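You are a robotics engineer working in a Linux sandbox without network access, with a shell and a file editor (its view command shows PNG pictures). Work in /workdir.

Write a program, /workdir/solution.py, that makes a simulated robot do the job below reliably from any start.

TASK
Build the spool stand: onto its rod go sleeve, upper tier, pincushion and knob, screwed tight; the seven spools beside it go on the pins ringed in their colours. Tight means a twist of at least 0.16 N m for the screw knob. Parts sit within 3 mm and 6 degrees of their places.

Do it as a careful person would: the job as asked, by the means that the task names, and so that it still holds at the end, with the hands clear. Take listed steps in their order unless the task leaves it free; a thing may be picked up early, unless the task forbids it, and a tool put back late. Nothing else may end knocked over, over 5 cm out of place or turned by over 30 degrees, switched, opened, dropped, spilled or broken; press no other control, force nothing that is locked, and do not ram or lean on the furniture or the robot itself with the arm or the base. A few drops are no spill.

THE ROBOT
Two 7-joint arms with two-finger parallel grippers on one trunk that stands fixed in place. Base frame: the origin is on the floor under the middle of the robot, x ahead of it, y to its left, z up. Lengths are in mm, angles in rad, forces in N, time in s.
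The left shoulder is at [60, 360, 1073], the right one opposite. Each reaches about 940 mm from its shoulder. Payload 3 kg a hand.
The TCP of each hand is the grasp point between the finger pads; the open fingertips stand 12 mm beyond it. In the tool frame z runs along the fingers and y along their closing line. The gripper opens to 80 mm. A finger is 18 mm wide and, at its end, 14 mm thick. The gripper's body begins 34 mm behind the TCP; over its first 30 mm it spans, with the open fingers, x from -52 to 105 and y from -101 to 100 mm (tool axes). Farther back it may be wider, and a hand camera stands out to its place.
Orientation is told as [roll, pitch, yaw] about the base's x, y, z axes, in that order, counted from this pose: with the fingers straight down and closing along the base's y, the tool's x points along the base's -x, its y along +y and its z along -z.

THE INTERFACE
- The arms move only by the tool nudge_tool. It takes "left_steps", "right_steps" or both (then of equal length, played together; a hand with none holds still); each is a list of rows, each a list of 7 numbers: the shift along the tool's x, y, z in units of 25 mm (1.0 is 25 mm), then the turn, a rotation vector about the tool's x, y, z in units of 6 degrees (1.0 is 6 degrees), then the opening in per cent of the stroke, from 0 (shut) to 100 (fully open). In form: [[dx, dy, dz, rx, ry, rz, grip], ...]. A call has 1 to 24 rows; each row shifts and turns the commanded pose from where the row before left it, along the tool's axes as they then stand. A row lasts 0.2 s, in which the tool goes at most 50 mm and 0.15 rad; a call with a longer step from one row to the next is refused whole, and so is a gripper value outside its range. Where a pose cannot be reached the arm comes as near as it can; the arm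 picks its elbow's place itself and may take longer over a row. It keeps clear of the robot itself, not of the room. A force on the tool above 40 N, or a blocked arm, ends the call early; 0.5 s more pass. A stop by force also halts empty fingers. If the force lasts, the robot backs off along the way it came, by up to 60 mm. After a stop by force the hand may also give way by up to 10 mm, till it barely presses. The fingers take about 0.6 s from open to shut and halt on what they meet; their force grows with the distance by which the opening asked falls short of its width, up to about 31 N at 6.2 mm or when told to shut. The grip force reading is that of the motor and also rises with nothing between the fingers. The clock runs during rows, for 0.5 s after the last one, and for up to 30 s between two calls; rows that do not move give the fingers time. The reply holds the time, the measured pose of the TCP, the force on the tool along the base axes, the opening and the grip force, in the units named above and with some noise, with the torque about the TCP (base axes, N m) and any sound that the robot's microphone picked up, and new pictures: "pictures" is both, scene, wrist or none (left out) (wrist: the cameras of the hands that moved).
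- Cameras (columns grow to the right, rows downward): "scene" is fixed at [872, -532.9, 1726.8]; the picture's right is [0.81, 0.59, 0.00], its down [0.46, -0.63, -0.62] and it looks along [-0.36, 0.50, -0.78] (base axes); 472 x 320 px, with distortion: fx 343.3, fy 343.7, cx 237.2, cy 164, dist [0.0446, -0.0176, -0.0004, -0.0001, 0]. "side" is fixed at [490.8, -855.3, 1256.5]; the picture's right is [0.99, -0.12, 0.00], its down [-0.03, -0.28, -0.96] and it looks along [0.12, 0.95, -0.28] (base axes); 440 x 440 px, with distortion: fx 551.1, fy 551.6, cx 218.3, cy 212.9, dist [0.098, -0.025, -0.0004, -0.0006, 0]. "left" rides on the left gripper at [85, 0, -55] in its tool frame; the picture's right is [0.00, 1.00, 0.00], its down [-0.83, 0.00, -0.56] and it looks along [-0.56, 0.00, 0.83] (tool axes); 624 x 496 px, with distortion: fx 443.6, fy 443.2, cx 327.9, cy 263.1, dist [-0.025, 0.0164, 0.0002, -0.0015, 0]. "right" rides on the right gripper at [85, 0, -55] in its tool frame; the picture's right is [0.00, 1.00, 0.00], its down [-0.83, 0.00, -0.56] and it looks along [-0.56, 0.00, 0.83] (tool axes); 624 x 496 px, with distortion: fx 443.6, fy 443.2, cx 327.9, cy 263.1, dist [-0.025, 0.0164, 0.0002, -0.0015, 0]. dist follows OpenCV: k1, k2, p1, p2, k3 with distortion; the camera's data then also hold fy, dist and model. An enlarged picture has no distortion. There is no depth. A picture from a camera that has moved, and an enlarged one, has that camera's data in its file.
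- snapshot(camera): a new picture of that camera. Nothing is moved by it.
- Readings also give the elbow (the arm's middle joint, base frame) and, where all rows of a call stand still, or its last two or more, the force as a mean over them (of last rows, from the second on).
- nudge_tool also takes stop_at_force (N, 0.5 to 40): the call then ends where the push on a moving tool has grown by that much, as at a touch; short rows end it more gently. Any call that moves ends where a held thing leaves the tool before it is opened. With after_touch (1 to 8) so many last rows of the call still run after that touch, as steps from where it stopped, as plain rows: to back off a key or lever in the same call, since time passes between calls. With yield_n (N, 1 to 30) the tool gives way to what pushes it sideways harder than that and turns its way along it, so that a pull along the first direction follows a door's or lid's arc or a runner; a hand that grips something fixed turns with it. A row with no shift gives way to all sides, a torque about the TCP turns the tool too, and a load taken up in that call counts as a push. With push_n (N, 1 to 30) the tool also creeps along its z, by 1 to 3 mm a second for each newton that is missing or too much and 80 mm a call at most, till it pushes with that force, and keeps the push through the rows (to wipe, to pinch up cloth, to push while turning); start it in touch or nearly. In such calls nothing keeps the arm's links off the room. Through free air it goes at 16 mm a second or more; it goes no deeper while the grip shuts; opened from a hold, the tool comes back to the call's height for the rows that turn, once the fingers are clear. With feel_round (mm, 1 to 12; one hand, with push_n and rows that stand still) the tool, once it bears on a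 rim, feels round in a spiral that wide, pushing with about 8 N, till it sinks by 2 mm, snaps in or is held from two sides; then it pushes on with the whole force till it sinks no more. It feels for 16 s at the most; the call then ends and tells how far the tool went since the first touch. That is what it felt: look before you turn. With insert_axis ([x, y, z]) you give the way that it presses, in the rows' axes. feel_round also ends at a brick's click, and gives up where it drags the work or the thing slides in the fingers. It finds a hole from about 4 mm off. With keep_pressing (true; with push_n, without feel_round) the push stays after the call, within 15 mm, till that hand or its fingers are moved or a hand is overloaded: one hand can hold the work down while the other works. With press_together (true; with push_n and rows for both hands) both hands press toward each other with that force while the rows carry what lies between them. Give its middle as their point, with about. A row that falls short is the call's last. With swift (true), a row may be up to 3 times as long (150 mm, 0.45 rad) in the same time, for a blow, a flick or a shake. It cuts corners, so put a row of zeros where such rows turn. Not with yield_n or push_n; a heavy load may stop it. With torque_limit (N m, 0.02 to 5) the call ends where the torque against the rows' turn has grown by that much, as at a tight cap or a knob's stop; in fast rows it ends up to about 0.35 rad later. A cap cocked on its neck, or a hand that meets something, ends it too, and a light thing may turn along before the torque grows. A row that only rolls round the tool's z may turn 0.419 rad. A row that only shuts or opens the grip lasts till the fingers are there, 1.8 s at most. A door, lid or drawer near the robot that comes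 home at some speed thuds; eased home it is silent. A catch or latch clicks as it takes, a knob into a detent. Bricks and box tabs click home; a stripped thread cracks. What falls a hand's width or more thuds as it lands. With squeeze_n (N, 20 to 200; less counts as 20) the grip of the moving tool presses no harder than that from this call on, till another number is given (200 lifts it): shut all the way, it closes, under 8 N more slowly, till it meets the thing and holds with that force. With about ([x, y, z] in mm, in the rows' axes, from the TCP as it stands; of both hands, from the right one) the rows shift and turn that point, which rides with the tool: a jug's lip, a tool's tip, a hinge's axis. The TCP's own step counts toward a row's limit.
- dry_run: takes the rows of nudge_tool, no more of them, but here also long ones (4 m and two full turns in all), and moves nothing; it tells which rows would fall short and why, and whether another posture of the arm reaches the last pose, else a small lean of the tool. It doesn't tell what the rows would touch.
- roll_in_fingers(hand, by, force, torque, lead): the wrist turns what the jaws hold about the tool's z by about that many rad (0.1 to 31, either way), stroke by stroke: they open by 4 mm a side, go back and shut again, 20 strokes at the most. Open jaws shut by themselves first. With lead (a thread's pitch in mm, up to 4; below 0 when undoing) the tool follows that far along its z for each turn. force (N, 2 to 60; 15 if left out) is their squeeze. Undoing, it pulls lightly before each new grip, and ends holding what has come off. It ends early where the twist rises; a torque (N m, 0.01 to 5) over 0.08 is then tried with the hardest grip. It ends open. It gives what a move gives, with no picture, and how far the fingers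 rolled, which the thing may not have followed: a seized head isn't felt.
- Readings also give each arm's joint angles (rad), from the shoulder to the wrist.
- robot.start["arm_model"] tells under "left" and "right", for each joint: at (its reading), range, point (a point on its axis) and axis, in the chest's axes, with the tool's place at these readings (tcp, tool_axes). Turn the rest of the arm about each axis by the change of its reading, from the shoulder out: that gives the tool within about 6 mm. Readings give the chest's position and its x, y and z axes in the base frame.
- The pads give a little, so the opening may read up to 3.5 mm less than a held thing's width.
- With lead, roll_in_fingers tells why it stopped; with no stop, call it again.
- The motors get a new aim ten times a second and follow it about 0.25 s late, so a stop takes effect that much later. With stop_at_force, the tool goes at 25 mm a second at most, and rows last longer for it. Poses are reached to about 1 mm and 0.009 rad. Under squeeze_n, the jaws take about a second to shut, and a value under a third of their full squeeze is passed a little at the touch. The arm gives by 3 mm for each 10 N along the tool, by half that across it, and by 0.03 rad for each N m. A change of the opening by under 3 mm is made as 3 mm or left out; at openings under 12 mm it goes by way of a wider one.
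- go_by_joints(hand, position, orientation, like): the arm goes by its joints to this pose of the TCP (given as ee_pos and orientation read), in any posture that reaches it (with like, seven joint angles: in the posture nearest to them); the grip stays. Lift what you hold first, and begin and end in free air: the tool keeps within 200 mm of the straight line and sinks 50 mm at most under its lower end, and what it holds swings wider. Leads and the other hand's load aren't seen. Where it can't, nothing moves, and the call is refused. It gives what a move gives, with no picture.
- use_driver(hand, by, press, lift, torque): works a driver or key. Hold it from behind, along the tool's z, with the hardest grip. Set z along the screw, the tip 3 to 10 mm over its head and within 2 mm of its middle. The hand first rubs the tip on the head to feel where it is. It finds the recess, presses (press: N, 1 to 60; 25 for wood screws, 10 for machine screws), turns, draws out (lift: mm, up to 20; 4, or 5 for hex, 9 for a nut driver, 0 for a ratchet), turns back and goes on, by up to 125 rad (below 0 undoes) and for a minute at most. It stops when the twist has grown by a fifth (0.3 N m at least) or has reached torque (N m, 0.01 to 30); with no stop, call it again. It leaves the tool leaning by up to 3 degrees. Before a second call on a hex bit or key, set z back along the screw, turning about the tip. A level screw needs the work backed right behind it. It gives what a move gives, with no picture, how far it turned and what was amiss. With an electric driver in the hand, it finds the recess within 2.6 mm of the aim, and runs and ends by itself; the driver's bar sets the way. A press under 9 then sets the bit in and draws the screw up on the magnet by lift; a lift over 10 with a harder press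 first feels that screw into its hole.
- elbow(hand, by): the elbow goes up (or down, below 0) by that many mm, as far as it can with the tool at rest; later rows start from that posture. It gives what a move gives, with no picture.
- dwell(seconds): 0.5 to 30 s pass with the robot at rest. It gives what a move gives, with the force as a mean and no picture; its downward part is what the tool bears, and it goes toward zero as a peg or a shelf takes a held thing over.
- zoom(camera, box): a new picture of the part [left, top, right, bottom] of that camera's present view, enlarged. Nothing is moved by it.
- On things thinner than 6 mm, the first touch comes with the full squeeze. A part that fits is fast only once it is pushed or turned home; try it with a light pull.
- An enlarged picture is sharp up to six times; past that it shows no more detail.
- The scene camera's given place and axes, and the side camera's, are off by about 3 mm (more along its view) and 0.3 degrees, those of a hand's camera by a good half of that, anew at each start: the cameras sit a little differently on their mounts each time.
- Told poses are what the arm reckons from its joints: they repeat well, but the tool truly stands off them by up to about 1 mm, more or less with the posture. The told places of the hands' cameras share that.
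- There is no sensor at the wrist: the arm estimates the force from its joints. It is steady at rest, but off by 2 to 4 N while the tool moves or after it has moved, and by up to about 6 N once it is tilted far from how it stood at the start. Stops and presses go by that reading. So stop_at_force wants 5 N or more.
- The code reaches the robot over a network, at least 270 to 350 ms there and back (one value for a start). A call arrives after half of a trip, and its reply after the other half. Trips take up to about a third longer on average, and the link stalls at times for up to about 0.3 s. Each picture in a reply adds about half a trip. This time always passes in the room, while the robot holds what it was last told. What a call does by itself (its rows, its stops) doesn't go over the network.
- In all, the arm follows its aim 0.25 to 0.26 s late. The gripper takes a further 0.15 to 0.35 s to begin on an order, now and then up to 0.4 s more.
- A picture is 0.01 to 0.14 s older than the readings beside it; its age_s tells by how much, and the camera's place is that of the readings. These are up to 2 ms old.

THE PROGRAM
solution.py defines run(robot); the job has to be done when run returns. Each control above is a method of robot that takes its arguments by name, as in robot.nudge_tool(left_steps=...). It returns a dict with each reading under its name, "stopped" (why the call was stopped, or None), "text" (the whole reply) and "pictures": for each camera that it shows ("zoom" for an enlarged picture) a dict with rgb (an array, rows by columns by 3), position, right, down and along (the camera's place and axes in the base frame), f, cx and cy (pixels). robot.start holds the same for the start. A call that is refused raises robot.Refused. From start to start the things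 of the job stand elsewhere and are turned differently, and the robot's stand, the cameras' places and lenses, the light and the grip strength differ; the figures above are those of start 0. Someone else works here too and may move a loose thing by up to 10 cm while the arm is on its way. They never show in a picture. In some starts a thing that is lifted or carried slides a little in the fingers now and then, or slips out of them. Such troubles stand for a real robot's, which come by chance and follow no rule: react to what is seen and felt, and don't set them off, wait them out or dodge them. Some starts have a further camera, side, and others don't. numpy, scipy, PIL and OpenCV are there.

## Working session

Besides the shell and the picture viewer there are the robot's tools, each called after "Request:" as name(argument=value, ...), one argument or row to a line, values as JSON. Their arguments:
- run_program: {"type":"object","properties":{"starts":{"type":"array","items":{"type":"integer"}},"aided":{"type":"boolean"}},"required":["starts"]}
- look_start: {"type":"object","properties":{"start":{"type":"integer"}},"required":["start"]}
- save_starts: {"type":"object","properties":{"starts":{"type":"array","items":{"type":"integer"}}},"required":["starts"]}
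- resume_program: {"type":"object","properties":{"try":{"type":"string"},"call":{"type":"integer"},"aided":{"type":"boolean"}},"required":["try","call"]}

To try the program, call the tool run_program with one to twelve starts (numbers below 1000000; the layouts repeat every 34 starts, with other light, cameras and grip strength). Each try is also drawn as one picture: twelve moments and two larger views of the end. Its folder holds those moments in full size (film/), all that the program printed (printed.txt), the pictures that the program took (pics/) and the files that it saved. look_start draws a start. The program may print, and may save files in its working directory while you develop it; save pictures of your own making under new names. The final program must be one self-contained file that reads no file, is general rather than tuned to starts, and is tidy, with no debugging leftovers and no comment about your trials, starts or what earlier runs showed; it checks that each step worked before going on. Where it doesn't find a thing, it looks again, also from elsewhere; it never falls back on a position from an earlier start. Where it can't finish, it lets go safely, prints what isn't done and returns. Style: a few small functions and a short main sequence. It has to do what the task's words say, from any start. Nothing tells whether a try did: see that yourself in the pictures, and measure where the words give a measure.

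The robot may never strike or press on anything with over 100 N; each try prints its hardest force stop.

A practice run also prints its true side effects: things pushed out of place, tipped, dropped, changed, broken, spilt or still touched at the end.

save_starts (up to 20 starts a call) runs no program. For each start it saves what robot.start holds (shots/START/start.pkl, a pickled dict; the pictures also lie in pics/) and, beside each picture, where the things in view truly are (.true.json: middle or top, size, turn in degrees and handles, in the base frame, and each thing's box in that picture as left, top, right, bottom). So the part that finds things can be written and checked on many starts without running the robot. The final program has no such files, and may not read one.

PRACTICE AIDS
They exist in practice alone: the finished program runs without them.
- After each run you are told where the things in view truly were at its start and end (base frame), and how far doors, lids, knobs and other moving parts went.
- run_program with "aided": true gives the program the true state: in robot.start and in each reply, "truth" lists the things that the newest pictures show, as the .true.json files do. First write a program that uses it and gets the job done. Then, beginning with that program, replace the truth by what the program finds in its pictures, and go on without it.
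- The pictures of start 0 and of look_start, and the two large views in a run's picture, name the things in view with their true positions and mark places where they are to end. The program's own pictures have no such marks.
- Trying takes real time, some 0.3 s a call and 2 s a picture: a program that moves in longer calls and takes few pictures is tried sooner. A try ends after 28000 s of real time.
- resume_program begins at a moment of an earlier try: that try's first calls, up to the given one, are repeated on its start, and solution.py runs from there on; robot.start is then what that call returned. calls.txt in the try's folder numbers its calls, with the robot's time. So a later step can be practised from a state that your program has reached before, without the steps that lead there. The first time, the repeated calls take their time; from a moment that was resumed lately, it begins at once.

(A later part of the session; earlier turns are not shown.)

View /workdir/v/a.png

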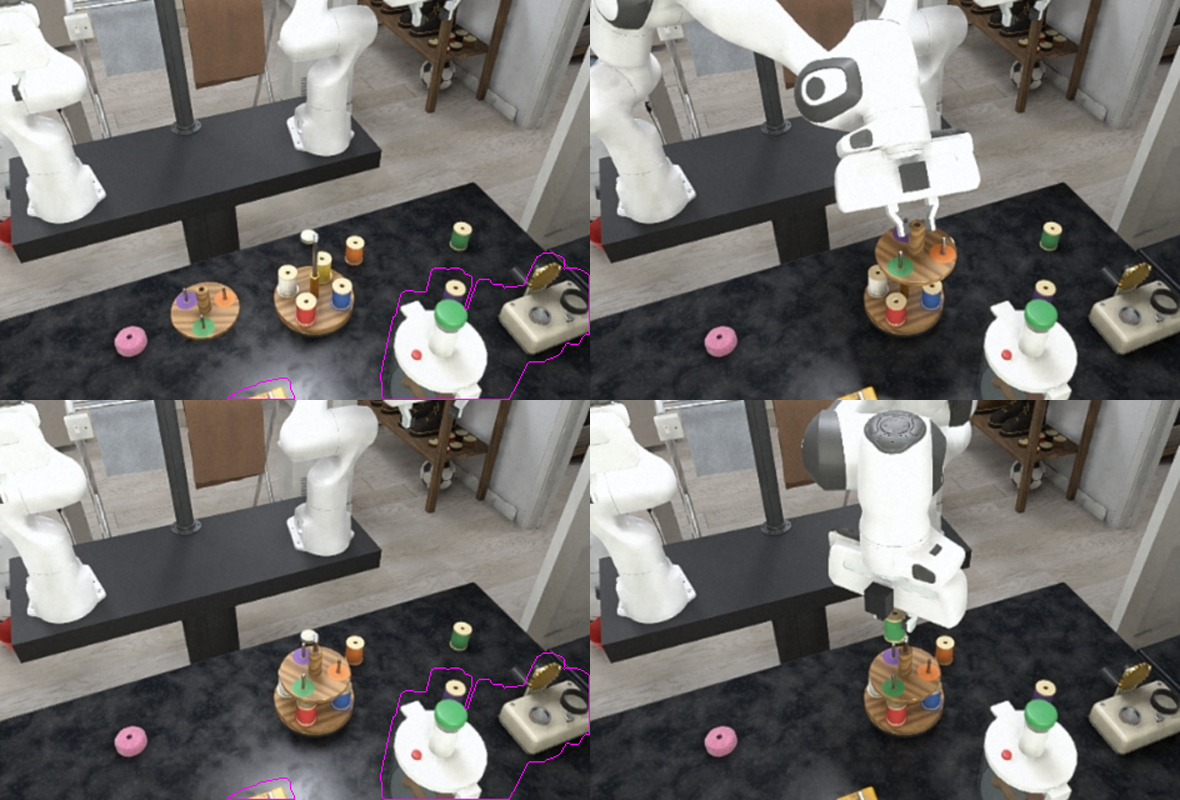

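```bash
cd /workdir && ls && wc -l src/*.py && cat src/a_head.py src/b_kin.py src/c_arm.py
```

```text
ca.py
cl.py
common.py
cv.py
dev.py
devdrop.py
devtail.py
e1.py
e2.py
ed.py
feas.py
fing.py
geo.py
lay.py
lib.py
load.py
log.txt
mk.sh
mont.py
o1.txt
o2.txt
pics
plan_test.py
prof.py
runs
scenes.py
shots
sm.py
solution.py
src
src_v1
start0
sv.py
t1.py
t13.py
t14.py
t2.py
t4.py
t5.py
t6.py
t7.py
t8.py
t9.py
tile.py
v
   23 src/a_head.py
  163 src/b_kin.py
  125 src/c_arm.py
  176 src/d_eye.py
  198 src/e_parts.py
  259 src/f_find.py
  179 src/g_plan.py
  204 src/h_order.py
   71 src/hw_watch.py
  294 src/i_work.py
   87 src/j_main.py
 1779 total
"""Builds the spool stand.

Both hand cameras survey the counter. Each part is then moved by a grip that is planned
against a model of the arm and of everything seen, lined up by eye, lowered under a
force guard and checked in its seat. Lengths are in mm, angles in degrees unless noted.
"""
from contextlib import suppress
from copy import copy, deepcopy
from dataclasses import dataclass, field, replace
from functools import cached_property
from itertools import accumulate, product, takewhile

import cv2
import numpy as np
from scipy import ndimage
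from scipy.optimize import linear_sum_assignment
from scipy.spatial.transform import Rotation

UP = np.array([0.0, 0.0, 1.0])
POINTING_DOWN = np.diag([-1.0, 1.0, -1.0])
HANDS = ("left", "right")

COUNTER = 910.0

# ---------------------------------------------------------------- poses and kinematics
# A pose is [x, y, z, yaw, tilt]. The closing line stays level; the tilt swings the
# fingers away from the camera's side (above 0) or toward it (below 0).

def heading(yaw):
    """Level unit vectors at these bearings."""
    a = np.radians(yaw)
    return np.stack([np.cos(a), np.sin(a), np.zeros_like(a)], -1)


def bearing(v):
    return np.degrees(np.arctan2(v[..., 1], v[..., 0]))


def wrap(angle):
    return (angle + 180.0) % 360.0 - 180.0


def tool_axes(poses):
    """Rotation matrices of the tool at these poses."""
    poses = np.asarray(poses, float)
    ahead, tilt = heading(poses[..., 3]), np.radians(poses[..., 4:5])
    sin, cos = np.sin(tilt), np.cos(tilt)
    return np.stack([-cos * ahead - sin * UP, np.cross(UP, ahead), sin * ahead - cos * UP], -1)


def steps_between(a, b, stride, turn):
    gap = np.abs(np.asarray(b) - a)
    return int(max(1, np.ceil(np.max(np.linalg.norm(gap[..., :3], axis=-1)) / stride),
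                   np.ceil(np.max(np.linalg.norm(gap[..., 3:], axis=-1)) / turn)))


class Kinematics:
    """One arm's joint chain; every method works on a batch of postures."""

    def __init__(self, model, chest):
        self.at = np.array(model["at"])
        self.low, self.high = np.array(model["range"]).T
        self.points = np.array(model["point"]) + chest
        self.axes = np.array(model["axis"]) / np.linalg.norm(model["axis"], axis=1)[:, None]
        self.tcp = np.array(model["tcp"]) + chest
        self.tool = np.array(model["tool_axes"]).T
        self.side = np.sign(model["point"][0][1])
        self.shoulder, self.skews = self.points[0], np.cross(np.eye(3), self.axes[:, None])

    def forward(self, q):
        """TCP, tool axes, joint points and joint axes."""
        angles = (q - self.at)[..., None, None]
        turn = np.eye(3) + np.sin(angles) * self.skews + (1 - np.cos(angles)) * (self.skews @ self.skews)
        for joint in range(1, 7):
            turn[:, joint] = turn[:, joint - 1] @ turn[:, joint]
        links = np.einsum("njab,jb->nja", turn, np.diff([*self.points, self.tcp], axis=0))
        ends = self.shoulder + np.cumsum(links, 1)
        return ends[:, -1], turn[:, -1] @ self.tool, ends - links, np.einsum("njab,jb->nja", turn, self.axes)

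    def track(self, q, poses, rounds=2):
        """Postures at the poses by least joint motion, as the arm moves, and the miss in mm."""
        goal = tool_axes(poses)
        for left in range(rounds, -1, -1):
            tcp, tool, points, axes = self.forward(q)
            error = np.concatenate([(poses[:, :3] - tcp) / 1000,
                                    0.5 * np.cross(tool, goal, axis=1).sum(2)], 1)
            if not left:
                return q, 1000 * np.linalg.norm(error * [1, 1, 1, 0.2, 0.2, 0.2], axis=1)
            jacobian = np.concatenate([np.cross(axes, (tcp[:, None] - points) / 1000), axes], 2)
            gram = jacobian.transpose(0, 2, 1) @ jacobian + 2e-5 * np.eye(6)
            step = (jacobian @ np.linalg.solve(gram, error[..., None]))[..., 0]
            q = q + step * np.minimum(1, 0.35 / (np.abs(step).max(1, keepdims=True) + 1e-9))

    def follow(self, q, start, end, stride, turn):
        """Yields pose, posture and ease (below 0: out of reach) along straight moves."""
        count = steps_between(start, end, stride, turn)
        for i in range(1, count + 1):
            poses = start + (end - start) * i / count
            q, miss = self.track(q, poses, 4 if i == count else 2)
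            yield poses, q, np.where(miss < (1 if i == count else 12), self.ease(q), -1.0)

    def ease(self, q):
        """Radians to spare before a joint limit or a stretched elbow."""
        spare = np.minimum(q - self.low, self.high - q).min(1) - 0.06
        return np.minimum(spare, q[:, 3] - 0.6)

    def spheres(self, q):
        """Centres and radii of balls that cover the wrist and forearm."""
        tcp, tool, points, axes = self.forward(q)
        wrist, inward, back = points[:, 4], -self.side * axes[:, 5], -tool[:, :, 2]
        forearm = axes[:, 4] * np.sign(np.sum(axes[:, 4] * (points[:, 3] - wrist), 1))[:, None]
        balls = [(tcp + back * d, 47) for d in (165, 205, 235)]
        balls += [(wrist + forearm * d, 58) for d in (0, 70, 150, 230, 310, 384)]
        balls += [(wrist + forearm * d + inward * s, 52) for d in (0, 80, 160) for s in (-20, 75)]
        return np.stack([c for c, _ in balls], 1), np.array([r for _, r in balls], float)


# ---------------------------------------------------------------- clearance

def outline(corners, y_from, y_to, spacing=4.0):
    """Bars [x, z, y_from, y_to] along the tool's y that trace a line in its x-z plane."""
    bars = []
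    for a, b in zip(corners[:-1], corners[1:]):
        count = int(np.ceil(np.hypot(b[0] - a[0], b[1] - a[1]) / spacing))
        bars += [[x, z, y_from, y_to] for x, z in np.linspace(a, b, count, endpoint=False)]
    return bars + [[*corners[-1], y_from, y_to]]


HAND_BODY = np.array(
    outline([(-31, -107), (-25, -70), (-19, -34), (19, -34), (25, -70), (31, -107)], -102, 102, 6)
    + outline([(-52, -82), (-52, -45), (-22, -45)], -17, 17, 5)
    + outline([(87, -82), (109, -70), (95, -48), (74, -62), (87, -82)], -13, 13, 7)
    + outline([(78, -70), (28, -87)], -6, 6, 6)
    + outline([(-44, -150), (-44, -108)], -20, 20, 14) + outline([(44, -150), (44, -108)], -20, 20, 14)
    + outline([(-33, -145), (-33, -108), (33, -108), (33, -145)], -92, 100, 22))
HAND_BALLS = np.array([[0, y, z, 40] for y in (-70, 0, 70) for z in (-65, -115)]
                      + [[0, -25, -12, 25], [0, 25, -12, 25], [90, 0, -65, 22], [55, 0, -75, 18]])


def finger_bars(opening):
    half = opening / 2
    tip, root = [(-9, -9), (-9, 12), (9, 12), (9, -9)], [(-10, -34), (-10, -16), (10, -16), (10, -34)]
    return np.array(outline(tip, half, half + 15, 7) + outline(tip, -half - 15, -half, 7)
                    + outline(root, half + 6, half + 26, 10) + outline(root, -half - 26, -half - 6, 10))


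def gap(beside, above):
    """Distance to a post from the level gap to its side and the height over its top."""
    return np.where((beside > 0) & (above > 0), np.hypot(beside, above), np.maximum(beside, above))


def room_among(points, posts):
    """Level distance from each point to the nearest of the posts [x, y, radius, top]."""
    return (np.linalg.norm(points[:, None, :2] - posts[:, :2], axis=2) - posts[:, 2]).min(1, initial=999)


def bars_clearance(bars, poses, posts, enough=15.0):
    """Least distance from the bars, at each pose, to the posts, up to `enough`."""
    poses, posts = poses.astype(np.float32), posts.astype(np.float32)
    x, z, y_from, y_to = bars.astype(np.float32).T
    tilt, yaw = np.radians(poses[:, 4:5]), np.radians(poses[:, 3:4])
    ahead = z * np.sin(tilt) - x * np.cos(tilt)
    height = poses[:, 2:3] - z * np.cos(tilt) - x * np.sin(tilt)
    dx, dy = posts[:, 0] - poses[:, 0:1], posts[:, 1] - poses[:, 1:2]
    forward, side = dx * np.cos(yaw) + dy * np.sin(yaw), dy * np.cos(yaw) - dx * np.sin(yaw)
    slack = posts[:, 2] + enough
    at, post = np.nonzero((np.abs(side) < y_to.max() + slack) & (posts[:, 3] > height.min(1, keepdims=True) - enough)
                          & (forward > ahead.min(1, keepdims=True) - slack)
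                          & (forward < ahead.max(1, keepdims=True) + slack))
    least = np.full(len(poses), enough)
    for first in range(0, len(at), 2000):
        i, j = at[first:first + 2000], post[first:first + 2000]
        aside = side[i, j][:, None]
        beside = np.hypot(ahead[i] - forward[i, j][:, None], aside - np.clip(aside, y_from, y_to)) - posts[j, 2:3]
        np.minimum.at(least, i, gap(beside, height[i] - posts[j, 3:4]).min(1))
    return least


def balls_clearance(centres, radii, posts):
    """Least distance from each set of balls to the posts and the counter."""
    least = np.full(len(centres), 999.0)
    for (x, y, z), radius in zip(centres.transpose(1, 2, 0)[..., None], radii):
        near = posts[(posts[:, 3] > z.min() - radius - 20) & (posts[:, 0] - posts[:, 2] < x.max() + radius + 20)]
        gaps = gap(np.hypot(x - near[:, 0], y - near[:, 1]) - near[:, 2], z - near[:, 3])
        least = np.minimum(least, np.hstack([gaps, z - COUNTER]).min(1) - radius)
    return least

# ---------------------------------------------------------------- driving the arms

TOUCH = 6.0    # N
PITCH = 1.25


class Setback(Exception):
    """A step did not work; the scene has to be looked at again."""


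class Arm:
    """Moves one arm and keeps track of the pose that it has been told to hold."""

    def __init__(self, robot, hand):
        self.robot, self.hand, self.reply = robot, hand, robot.start
        self.kin = Kinematics(robot.start["arm_model"][hand], np.array(robot.start["chest position"]))
        self.rest_posture = np.array([0.0, -0.45, 0.0, 2.0, 0.0, 1.59, 0.0])
        self.rest = np.array([*self.kin.forward(self.rest_posture[None])[0][0], 0.0, 0.0])
        self.opening, self.camera = 80.0, HandCamera()
        self.load, self.load_pose = None, None
        self.aim, self.trail = np.zeros(5), []
        self.adopt_pose()

    def read(self, name):
        return np.array(self.reply[f"{self.hand}_{name}"], float)

    def axes(self):
        return Rotation.from_euler("xyz", self.read("orientation")).as_matrix() @ POINTING_DOWN

    def adopt_pose(self):
        """Takes the measured pose as the one told, after the arm has moved by itself."""
        self.aim_axes = axes = self.axes()
        yaw = self.aim[3] + wrap(bearing(axes[:, 1]) - 90 - self.aim[3])
        tilt = np.degrees(np.arctan2(axes[:, 2] @ heading(yaw), -axes[2, 2]))
        self.aim = np.array([*self.read("ee_pos"), yaw, tilt])

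    def nudge(self, rows, **options):
        grip = float(np.clip(self.opening / 0.8, 0, 100))
        steps = [[*map(float, row), grip] for row in rows]
        self.reply = self.robot.nudge_tool(**{f"{self.hand}_steps": steps}, **options)
        if self.load:
            place, axes = self.load_pose
            self.load.put(self.read("ee_pos") + self.axes() @ place, self.axes() @ axes)
        return self.reply["stopped"]

    def hold(self, part):
        """From now on the part follows the tool in the model."""
        self.load = part
        self.load_pose = self.axes().T @ (part.place - self.read("ee_pos")), self.axes().T @ part.axes

    def cylinders(self):
        """Upright cylinders that cover the arm and its hand."""
        q = self.read("joint angles")[None]
        (centres,), radii = self.kin.spheres(q)
        hand = self.read("ee_pos") + HAND_BALLS[:, :3] @ self.axes().T
        centres = np.vstack([centres, hand, np.linspace(self.kin.shoulder, self.read("elbow"), 4)])
        radii = np.concatenate([radii, HAND_BALLS[:, 3], np.full(4, 75)])
        return np.column_stack([centres[:, :2], radii, centres[:, 2] - radii, centres[:, 2] + radii])

    def picture(self):
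        self.nudge([np.zeros(6)], pictures="both")
        return self.camera.picture(self.reply["pictures"][self.hand], self.read("ee_pos"), self.axes(),
                                   self.read("opening"))

    def rows_to(self, poses):
        rows, place, axes = [], self.aim[:3], self.aim_axes
        for pose, next_axes in zip(poses, tool_axes(poses)):
            turn = Rotation.from_matrix(axes.T @ next_axes).as_rotvec(degrees=True)
            rows.append([*(axes.T @ (pose[:3] - place) / 25), *(turn / 6)])
            place, axes = pose[:3], next_axes
        return rows

    def move(self, *waypoints, stride=35.0, **options):
        """Goes straight from waypoint to waypoint; returns why it was stopped, or None."""
        poses, last = [], self.aim
        for point in np.array(waypoints, float):
            if not np.allclose(point, last) or len(waypoints) == 1:
                poses += list(np.linspace(last, point, steps_between(last, point, stride, 7.0) + 1)[1:])
            last = point
        for first in range(0, len(poses), 24):
            leg, start = np.array(poses[first:first + 24]), self.aim
            stopped = self.nudge(self.rows_to(leg), **options)
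            self.aim, self.aim_axes = leg[-1], tool_axes(leg[-1])
            if stopped and "row's line" in stopped:
                way = leg[-1] - start
                self.aim = start + way * ((self.read("ee_pos") - start[:3]) @ way[:3]) / (way[:3] @ way[:3])
            elif stopped or np.linalg.norm(self.read("ee_pos") - self.aim[:3]) > 10:
                self.aim = min(leg, key=lambda pose: np.linalg.norm(pose[:3] - self.read("ee_pos")))
                self.adopt_pose()
                raise Setback(stopped or f"the {self.hand} arm was held up on its way")
            if stopped:
                return stopped
        return None

    def shift(self, by, **options):
        return self.move(self.aim + [*by, 0, 0], **options)

    def set_opening(self, opening):
        self.opening = opening
        self.nudge([np.zeros(6)])

    def lower(self, *waypoints, force=TOUCH):
        """Goes down until something pushes back, passing over a touch that is gone at once; True if it got there."""
        waypoints = list(waypoints)
        for _ in range(4):
            start = self.aim
            if not self.move(*waypoints, stop_at_force=force) or np.linalg.norm(self.aim - start) < 1.5:
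                break
            waypoints = [point for point in waypoints[:-1] if point[2] < self.aim[2]] + waypoints[-1:]
        return np.linalg.norm(self.aim - waypoints[-1]) < 2

    def roll(self, by):
        """Turns a screw part by so many radians; returns why it ended sooner, or None."""
        self.reply = self.robot.roll_in_fingers(hand=self.hand, by=by, force=20, torque=0.08 if by > 0 else 0.6,
                                                lead=PITCH * np.sign(by))
        self.opening = float(self.read("opening"))
        self.adopt_pose()
        return self.reply["stopped"]

    def take_rest_posture(self):
        self.reply = self.robot.go_by_joints(hand=self.hand, position=self.rest[:3].tolist(),
                                             orientation=[0.0, 0.0, 0.0], like=self.rest_posture.tolist())
        self.aim, self.aim_axes, self.trail = self.rest.copy(), tool_axes(self.rest), []
```

```bash
cd /workdir && cat src/i_work.py src/j_main.py
```

```text
# ---------------------------------------------------------------- handling a part

TIGHT = 0.16    # N m


def has_hold_of(arm, part):
    return abs(arm.read("opening") - part.kind.width) < 3


def let_go(arm, kind):
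    arm.load = None
    arm.set_opening(kind.width + PLAY)


def pose_for(arm, foot):
    """The pose, near the present one, at which the held part stands upright with its foot there."""
    offset, axes = arm.load_pose
    pose = arm.aim.copy()
    pose[4] += np.degrees(np.arcsin(tool_axes(pose) @ axes[:, 2] @ heading(pose[3])))
    pose[:3] = foot - tool_axes(pose) @ offset
    return pose


def line_up(arm, point):
    """Brings the held part's foot down to this point, making up for the lag of the joints."""
    arm.move(pose_for(arm, point + 6 * UP))
    for height in (3, 1, 0):
        arm.shift((point + height * UP - arm.load.place) * [0.7, 0.7, 1])


def lower_load(arm, level, marks=()):
    """Lowers the held part to a level, gently about each mark above; returns how high it stays."""
    drops = [level + mark + step - arm.load.place[2] for mark in (*marks, 0) for step in (3, 1, -1, -3)]
    arm.lower(*(moved(arm.aim, drop) for drop in drops if drop < 0 or drop == drops[-1]))
    return arm.load.place[2] - level


def set_down(arm, foot):
    arm.move(pose_for(arm, np.array([*foot[:2], arm.load.place[2]])))
    if lower_load(arm, foot[2]) > 4:
        raise Setback(f"something is under the {arm.load.name}")
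    arm.load.stand_at(np.array([*arm.load.place[:2], foot[2]]))


def vantage(arm, picture, move, planner):
    """The pose near the seat from which the camera, past the held part, best tells where that is."""
    part, host, over = move.part, move.target.host, move.target.over(move.leave)
    ways = np.array(list(product((0, -50, 50, -100, 100), (0, -70, 70), (0, 25, -40)))) @ upright(over[3]).T
    poses = over + ways @ np.eye(3, 5)
    poses = poses[hand_room(poses, part.kind, planner.posts(part), True) > MARGIN]
    if len(poses):
        *_, (_, _, ease) = arm.kin.follow(np.tile(arm.rest_posture, (len(poses), 1)), arm.rest, poses, 90, 22)
        poses = poses[ease > 0.15]
    mount = arm.axes().T @ (picture.position - arm.read("ee_pos"))
    camera, turn, (offset, axes) = copy(picture), tool_axes(over), arm.load_pose
    camera.axes = picture.axes @ arm.axes() @ turn.T
    others = [other for other in planner.parts.values() if other is not part]
    freedoms = np.array(shifts(np.eye(3)[:2]) + turns([UP]))

    def doubt(pose):
        camera.position = pose[:3] + turn @ mount
        held = replace(part, place=pose[:3] + turn @ offset, axes=turn @ axes)
        edges = edges_among(host, [held, *others])(camera, host.place, host.axes)
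        _, normals, flow = edge_samples(camera, *edges, move.target.foot, freedoms)
        slopes = np.einsum("nkd,nd->nk", flow, normals)
        spread = np.sqrt(np.trace(np.linalg.inv(slopes.T @ slopes + np.eye(3))[:2, :2]))
        return 30 * spread + np.linalg.norm(pose - over) / 100
    return min([over, *poses], key=doubt)


def cut_at(poses, level):
    """A falling line of poses in two: down to this level, and on from there."""
    heights = poses[:, 2]
    return [*poses[heights > level], [np.interp(-level, -heights, column) for column in poses.T]], poses[heights < level]


def run_down(arm, knob):
    """Turns the knob down its thread until it bears; if it doesn't get there, off again."""
    level, hold, arm.load = seat_of(knob).foot[2], arm.aim[2] - knob.place[2], None
    if any(arm.roll(20) for _ in range(4)) and arm.aim[2] - hold < level + 4:
        arm.move([*arm.aim[:2], level + KNOB.hold, arm.aim[3] + 45, 0])
        knob.place[2] = level
        return
    for _ in range(4):
        if arm.roll(-20) or has_hold_of(arm, knob):
            break
    if has_hold_of(arm, knob):
        knob.place, arm.opening = arm.aim[:3] - hold * UP, 0.0
        arm.hold(knob)
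    raise Setback("the knob does not run down its thread")


def tighten(arm):
    """Twists the knob till it twice resists with about double the twist asked; the push steadies the stand."""
    idle, resisted = max(arm.read("ft_torque")[2], 0.0), 0
    arm.set_opening(0.0)
    arm.nudge([np.zeros(6)] * 6, push_n=9, keep_pressing=True)
    for _ in range(16):
        stopped = arm.nudge([[0, 0, 0, 0, 0, 0.3]] * 2, push_n=9, keep_pressing=True, torque_limit=2 * TIGHT)
        resisted += bool(stopped) or arm.read("ft_torque")[2] - idle > 2 * TIGHT
        if resisted == 2:
            break
    let_go(arm, KNOB)
    arm.adopt_pose()
    return resisted > 0


class Errand:
    """Carries out one move and checks each step of it."""

    def __init__(self, move, planner, watch):
        self.move, self.planner, self.watch = move, planner, watch
        self.arm, self.part = move.arm, move.part

    def way_to(self, goal):
        arm = self.arm
        posts = self.planner.posts(self.part) if arm.load else self.planner.posts()
        return route(arm, arm.read("joint angles"), arm.aim, goal, self.part.kind, posts, bool(arm.load))

    def travel(self, goal):
        """Goes up and across, sees that nothing has moved, and feels its way down."""
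        arm, way = self.arm, self.way_to(goal)
        if not way:
            raise Setback(f"there is no clear way for the {arm.hand} arm")
        high, low = cut_at(way[0][2:], ROD_TOP + 50)
        for leg in (way[0][:1], way[0][1:3], high):
            if not np.allclose(leg[-1], arm.aim):
                arm.move(*leg, stride=22.0 if arm.load else 35.0)
                arm.trail += list(leg)
        if not np.allclose(goal, arm.aim):
            self.watch.check(self.watch.snapshot(), self.part)
        for pose in low:
            if not np.allclose(pose, arm.aim) and not arm.lower(pose, force=TOUCH + 2):
                raise Setback(f"something is in the way of the {arm.hand} arm")
            arm.trail.append(pose)

    def look(self):
        picture = self.arm.picture()
        self.watch.check(self.arm.reply["pictures"]["scene"], self.part)
        return picture

    def sight(self, picture, part, reach):
        """Corrects a part's place by this picture, if it is in view; it has to be near where it was."""
        parts = self.planner.parts.values()
        if in_view([picture], part, parts):
            place, axes, share = locate([picture], part, parts, reach)
            if share < 0.3 or np.linalg.norm(place - part.place) > reach + 2:
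                raise Setback(f"the {part.name} is not where it was")
            part.put(place, axes)

    def check_load(self):
        """Takes a picture and learns from it whether the part has slid in the fingers."""
        arm, part, picture = self.arm, self.part, self.look()
        if not has_hold_of(arm, part):
            raise Setback(f"the {part.name} is not in the fingers")
        side = arm.axes()[:, 1]
        swing = [[*np.cross(np.radians(side), part.place - arm.read("ee_pos")), *side]]
        freedoms = shifts([np.cross(side, UP), UP]) + swing + shifts([side]) + turns([UP] * bool(part.kind.pins))
        near, far = (align([picture], edges_of(part.kind.shape, []), part.place, part.axes, freedoms, reach)
                     for reach in ([0.1], [6, 8, 10]))
        place, axes, share = far if far[2] > near[2] + 0.08 else near
        if share < 0.28:
            raise Setback(f"the {part.name} has shifted in the fingers")
        if np.linalg.norm(place - part.place) > 1.6:
            part.put(place, axes)
            arm.hold(part)
        return picture

    def grip(self, pose):
        """Shuts the fingers, which draws the part in between them."""
        arm, part = self.arm, self.part
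        arm.set_opening(0.0)
        if not has_hold_of(arm, part):
            raise Setback(f"the fingers missed the {part.name}")
        side = arm.axes()[:, 1]
        axes = upright(pose[3] + 180 * (pose[4] > 0)) @ ON_ITS_SIDE if part.lying else part.axes
        middle = part.middle + side * (side @ (arm.read("ee_pos") - part.middle))
        part.put(middle - axes[:, 2] * part.kind.height / 2, axes)
        arm.hold(part)

    def take(self):
        """Looks at the part from just above, grips it and lifts it."""
        arm, part, source, planned = self.arm, self.part, self.move.source, self.part.middle
        arm.opening = part.kind.width + PLAY
        self.travel(source.over(self.move.take))
        self.sight(self.look(), part, 7.0)
        pose = self.move.take + (part.middle - planned) @ np.eye(3, 5)
        aside = moved(pose, source.rise / 3, source.back)
        arm.move(source.over(pose))
        if source.back and not arm.lower(aside) or not arm.lower(pose):
            raise Setback(f"something is in the way of the {part.name}")
        self.grip(pose)
        lift = [self.move.target.over(pose)] if part.kind is BASE else [moved(pose, 4), aside, source.over(pose)]
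        arm.move(*lift, stride=15.0)

    def aim_at_seat(self):
        """Brings the part over its seat by way of a good look at both."""
        over = self.move.target.over(self.move.leave)
        lookout = vantage(self.arm, self.check_load(), self.move, self.planner)
        self.travel(lookout)
        self.sight(self.check_load(), self.part.host, 7.0)
        if np.linalg.norm(lookout - over) > 1:
            self.travel(over)
            self.check_load()

    def thread_on(self):
        """Lowers the part onto its pin or the rod, feeling for the bore if it catches."""
        arm, part, foot = self.arm, self.part, seat_of(self.part).foot
        length, allowed = self.move.target.rise - MARGIN - 2, 9.5 if part.kind is KNOB else 2.5
        if part.kind is KNOB and np.linalg.norm((pose_for(arm, foot) - [*foot, 0, 0])[[0, 1, 4]]) > 2.5:
            raise Setback("the knob sits askew in the fingers")
        line_up(arm, foot + (length + 4) * UP)
        if lower_load(arm, foot[2], [length]) > allowed:
            arm.nudge([np.zeros(6)] * 2, push_n=8, feel_round=4, insert_axis=(-arm.axes()[2]).tolist())
            arm.adopt_pose()
            if lower_load(arm, foot[2]) > allowed:
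                raise Setback(f"the {part.name} does not go onto its seat")

    def screw_tight(self):
        for _ in range(2):
            run_down(self.arm, self.part)
            if tighten(self.arm):
                self.planner.knob_tight = True
                return

    def mount(self):
        self.aim_at_seat()
        self.thread_on()
        if self.part.kind is KNOB:
            self.screw_tight()
        self.part.mount()

    def park(self):
        self.travel(self.move.target.over(self.move.leave))
        if self.part.kind is not BASE:
            self.check_load()
        set_down(self.arm, self.move.target.foot)

    def leave(self):
        """Lets go, rises and sees that the part has stayed where it was put."""
        arm, part, pose = self.arm, self.part, self.move.leave
        let_go(arm, part.kind)
        arm.move([*arm.aim[:2], pose[2] + np.clip(self.move.target.rise, 35, 55), arm.aim[3], pose[4]], stride=20.0)
        picture = self.look()
        if part.mounted:
            self.sight(picture, part.host, 4.0)
        self.sight(picture, part, 4.0)

    def go_home(self):
        """Takes the empty hand to rest: by a new way, or else by the way that it came."""
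        if self.way_to(self.arm.rest):
            self.travel(self.arm.rest)
        else:
            self.arm.move(*self.arm.trail[::-1], self.arm.rest)
        self.arm.take_rest_posture()

    def carry_out(self):
        self.take()
        self.mount() if self.move.target.host else self.park()
        self.leave()
        self.go_home()

    def is_at_target(self):
        return np.linalg.norm((self.arm.aim - self.move.leave)[:2]) < 15

    def put_back(self):
        arm, move = self.arm, self.move
        if self.is_at_target():
            arm.move([*arm.aim[:2], max(arm.aim[2], move.leave[2] + move.target.rise), *arm.aim[3:]], stride=15.0)
        self.travel(move.source.over(move.take))
        if move.source.back:
            arm.lower(moved(move.take, move.source.rise / 3, move.source.back))
            arm.lower(moved(move.take, 6))
        arm.lower(move.take) if self.part.lying else set_down(arm, move.source.foot)

    def back_off(self):
        """After a setback: sets down what the hand holds and takes the arm out of the way."""
        arm, part = self.arm, self.part
        self.watch.forget()
        arm.nudge([np.zeros(6)] * 2)
        if arm.load and has_hold_of(arm, part):
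            try:
                self.put_back()
            except Setback:
                with suppress(Setback):
                    lower_load(arm, COUNTER)
        elif self.move.target.host and self.is_at_target() and not part.mounted:
            part.mount()    # it may have dropped onto its seat; the next survey tells
        elif arm.load:
            part.stand_at(np.array([*part.place[:2], COUNTER]))
        let_go(arm, part.kind)
        self.go_home()


# ---------------------------------------------------------------- the job

def survey(arms, middle, stagger):
    """Pictures of the counter from a zigzag of stations, each hand on its own side."""
    pictures, last = [], 5 + stagger
    for arm, side in zip(arms, (1, -1)):
        arm.opening = 80.0
        for k in range(last, -last - 1, -1):
            direction = middle + 7.5 * k * side
            if (direction > 0) == (side > 0):
                radius, tilt = (560, -50) if (k + stagger) % 2 else (680, -56)
                arm.move([*radius * heading(direction)[:2], 1270, direction - 180 * side, tilt], stride=45.0)
                pictures.append(arm.picture())
        arm.move(arm.rest, stride=45.0)
        arm.take_rest_posture()
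    return pictures


def look_around(planner, middle, attempt):
    """Finds the parts and maps the counter; where a part is missed, more stations are added."""
    pictures = []
    for stagger in (attempt % 2, 1 - attempt % 2):
        pictures += survey(planner.arms, middle, stagger)
        planner.parts = find_parts(pictures, planner.parts.get("base"))
        if len(planner.parts) == len(WANTED):
            assign_seats(pictures, planner.parts)
            planner.clutter, planner.spots = map_counter(pictures, list(planner.parts.values()))
            return planner.trim_clutter()
    raise Setback("not found: " + ", ".join(name for name in WANTED if name not in planner.parts))


def run_errand(move, planner, watch):
    errand = Errand(move, planner, watch)
    watch.expect_to_move(move.part)
    try:
        errand.carry_out()
    except Setback:
        for _ in range(3):
            with suppress(Setback):
                errand.back_off()
                break
        raise
    planner.note_done(move)
    watch.alarms = 0


def build(planner, watch):
    """Makes move after move until the stand is complete."""
    watch.renew()
    for _ in range(25):
        if not (part := next_part(planner.parts)):
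            return
        if not (move := planner.next_move()):
            raise Setback(f"there is no way to mount the {part.name}")
        run_errand(move, planner, watch)
        watch.renew(move.part)
    raise Setback("the moves lead nowhere")


def report(planner):
    undone = [f"the {name} is not mounted" for name in WANTED
              if name != "base" and not (name in planner.parts and planner.parts[name].mounted)]
    undone += ["the knob is not known to be tight"] * (not planner.knob_tight)
    print("Not done: " + "; ".join(undone) if undone else "The stand is built and its knob is tight.")


def run(robot):
    arms = [Arm(robot, hand) for hand in HANDS]
    middle, planner = bearing(sum(arm.aim[:3] for arm in arms)), Planner(arms)
    watch = Watch(robot, planner)
    for arm in arms:
        arm.move([*arm.aim[:2], max(arm.aim[2], 1230), 0, 0], arm.rest)
        arm.take_rest_posture()
    for attempt in range(10):
        try:
            watch.forget()
            watch.renew()
            look_around(planner, middle, attempt)
            build(planner, watch)
            break
        except Setback as why:
            print(f"Setback: {why}")
            if any(arm.trail for arm in arms):
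                break
    report(planner)
```

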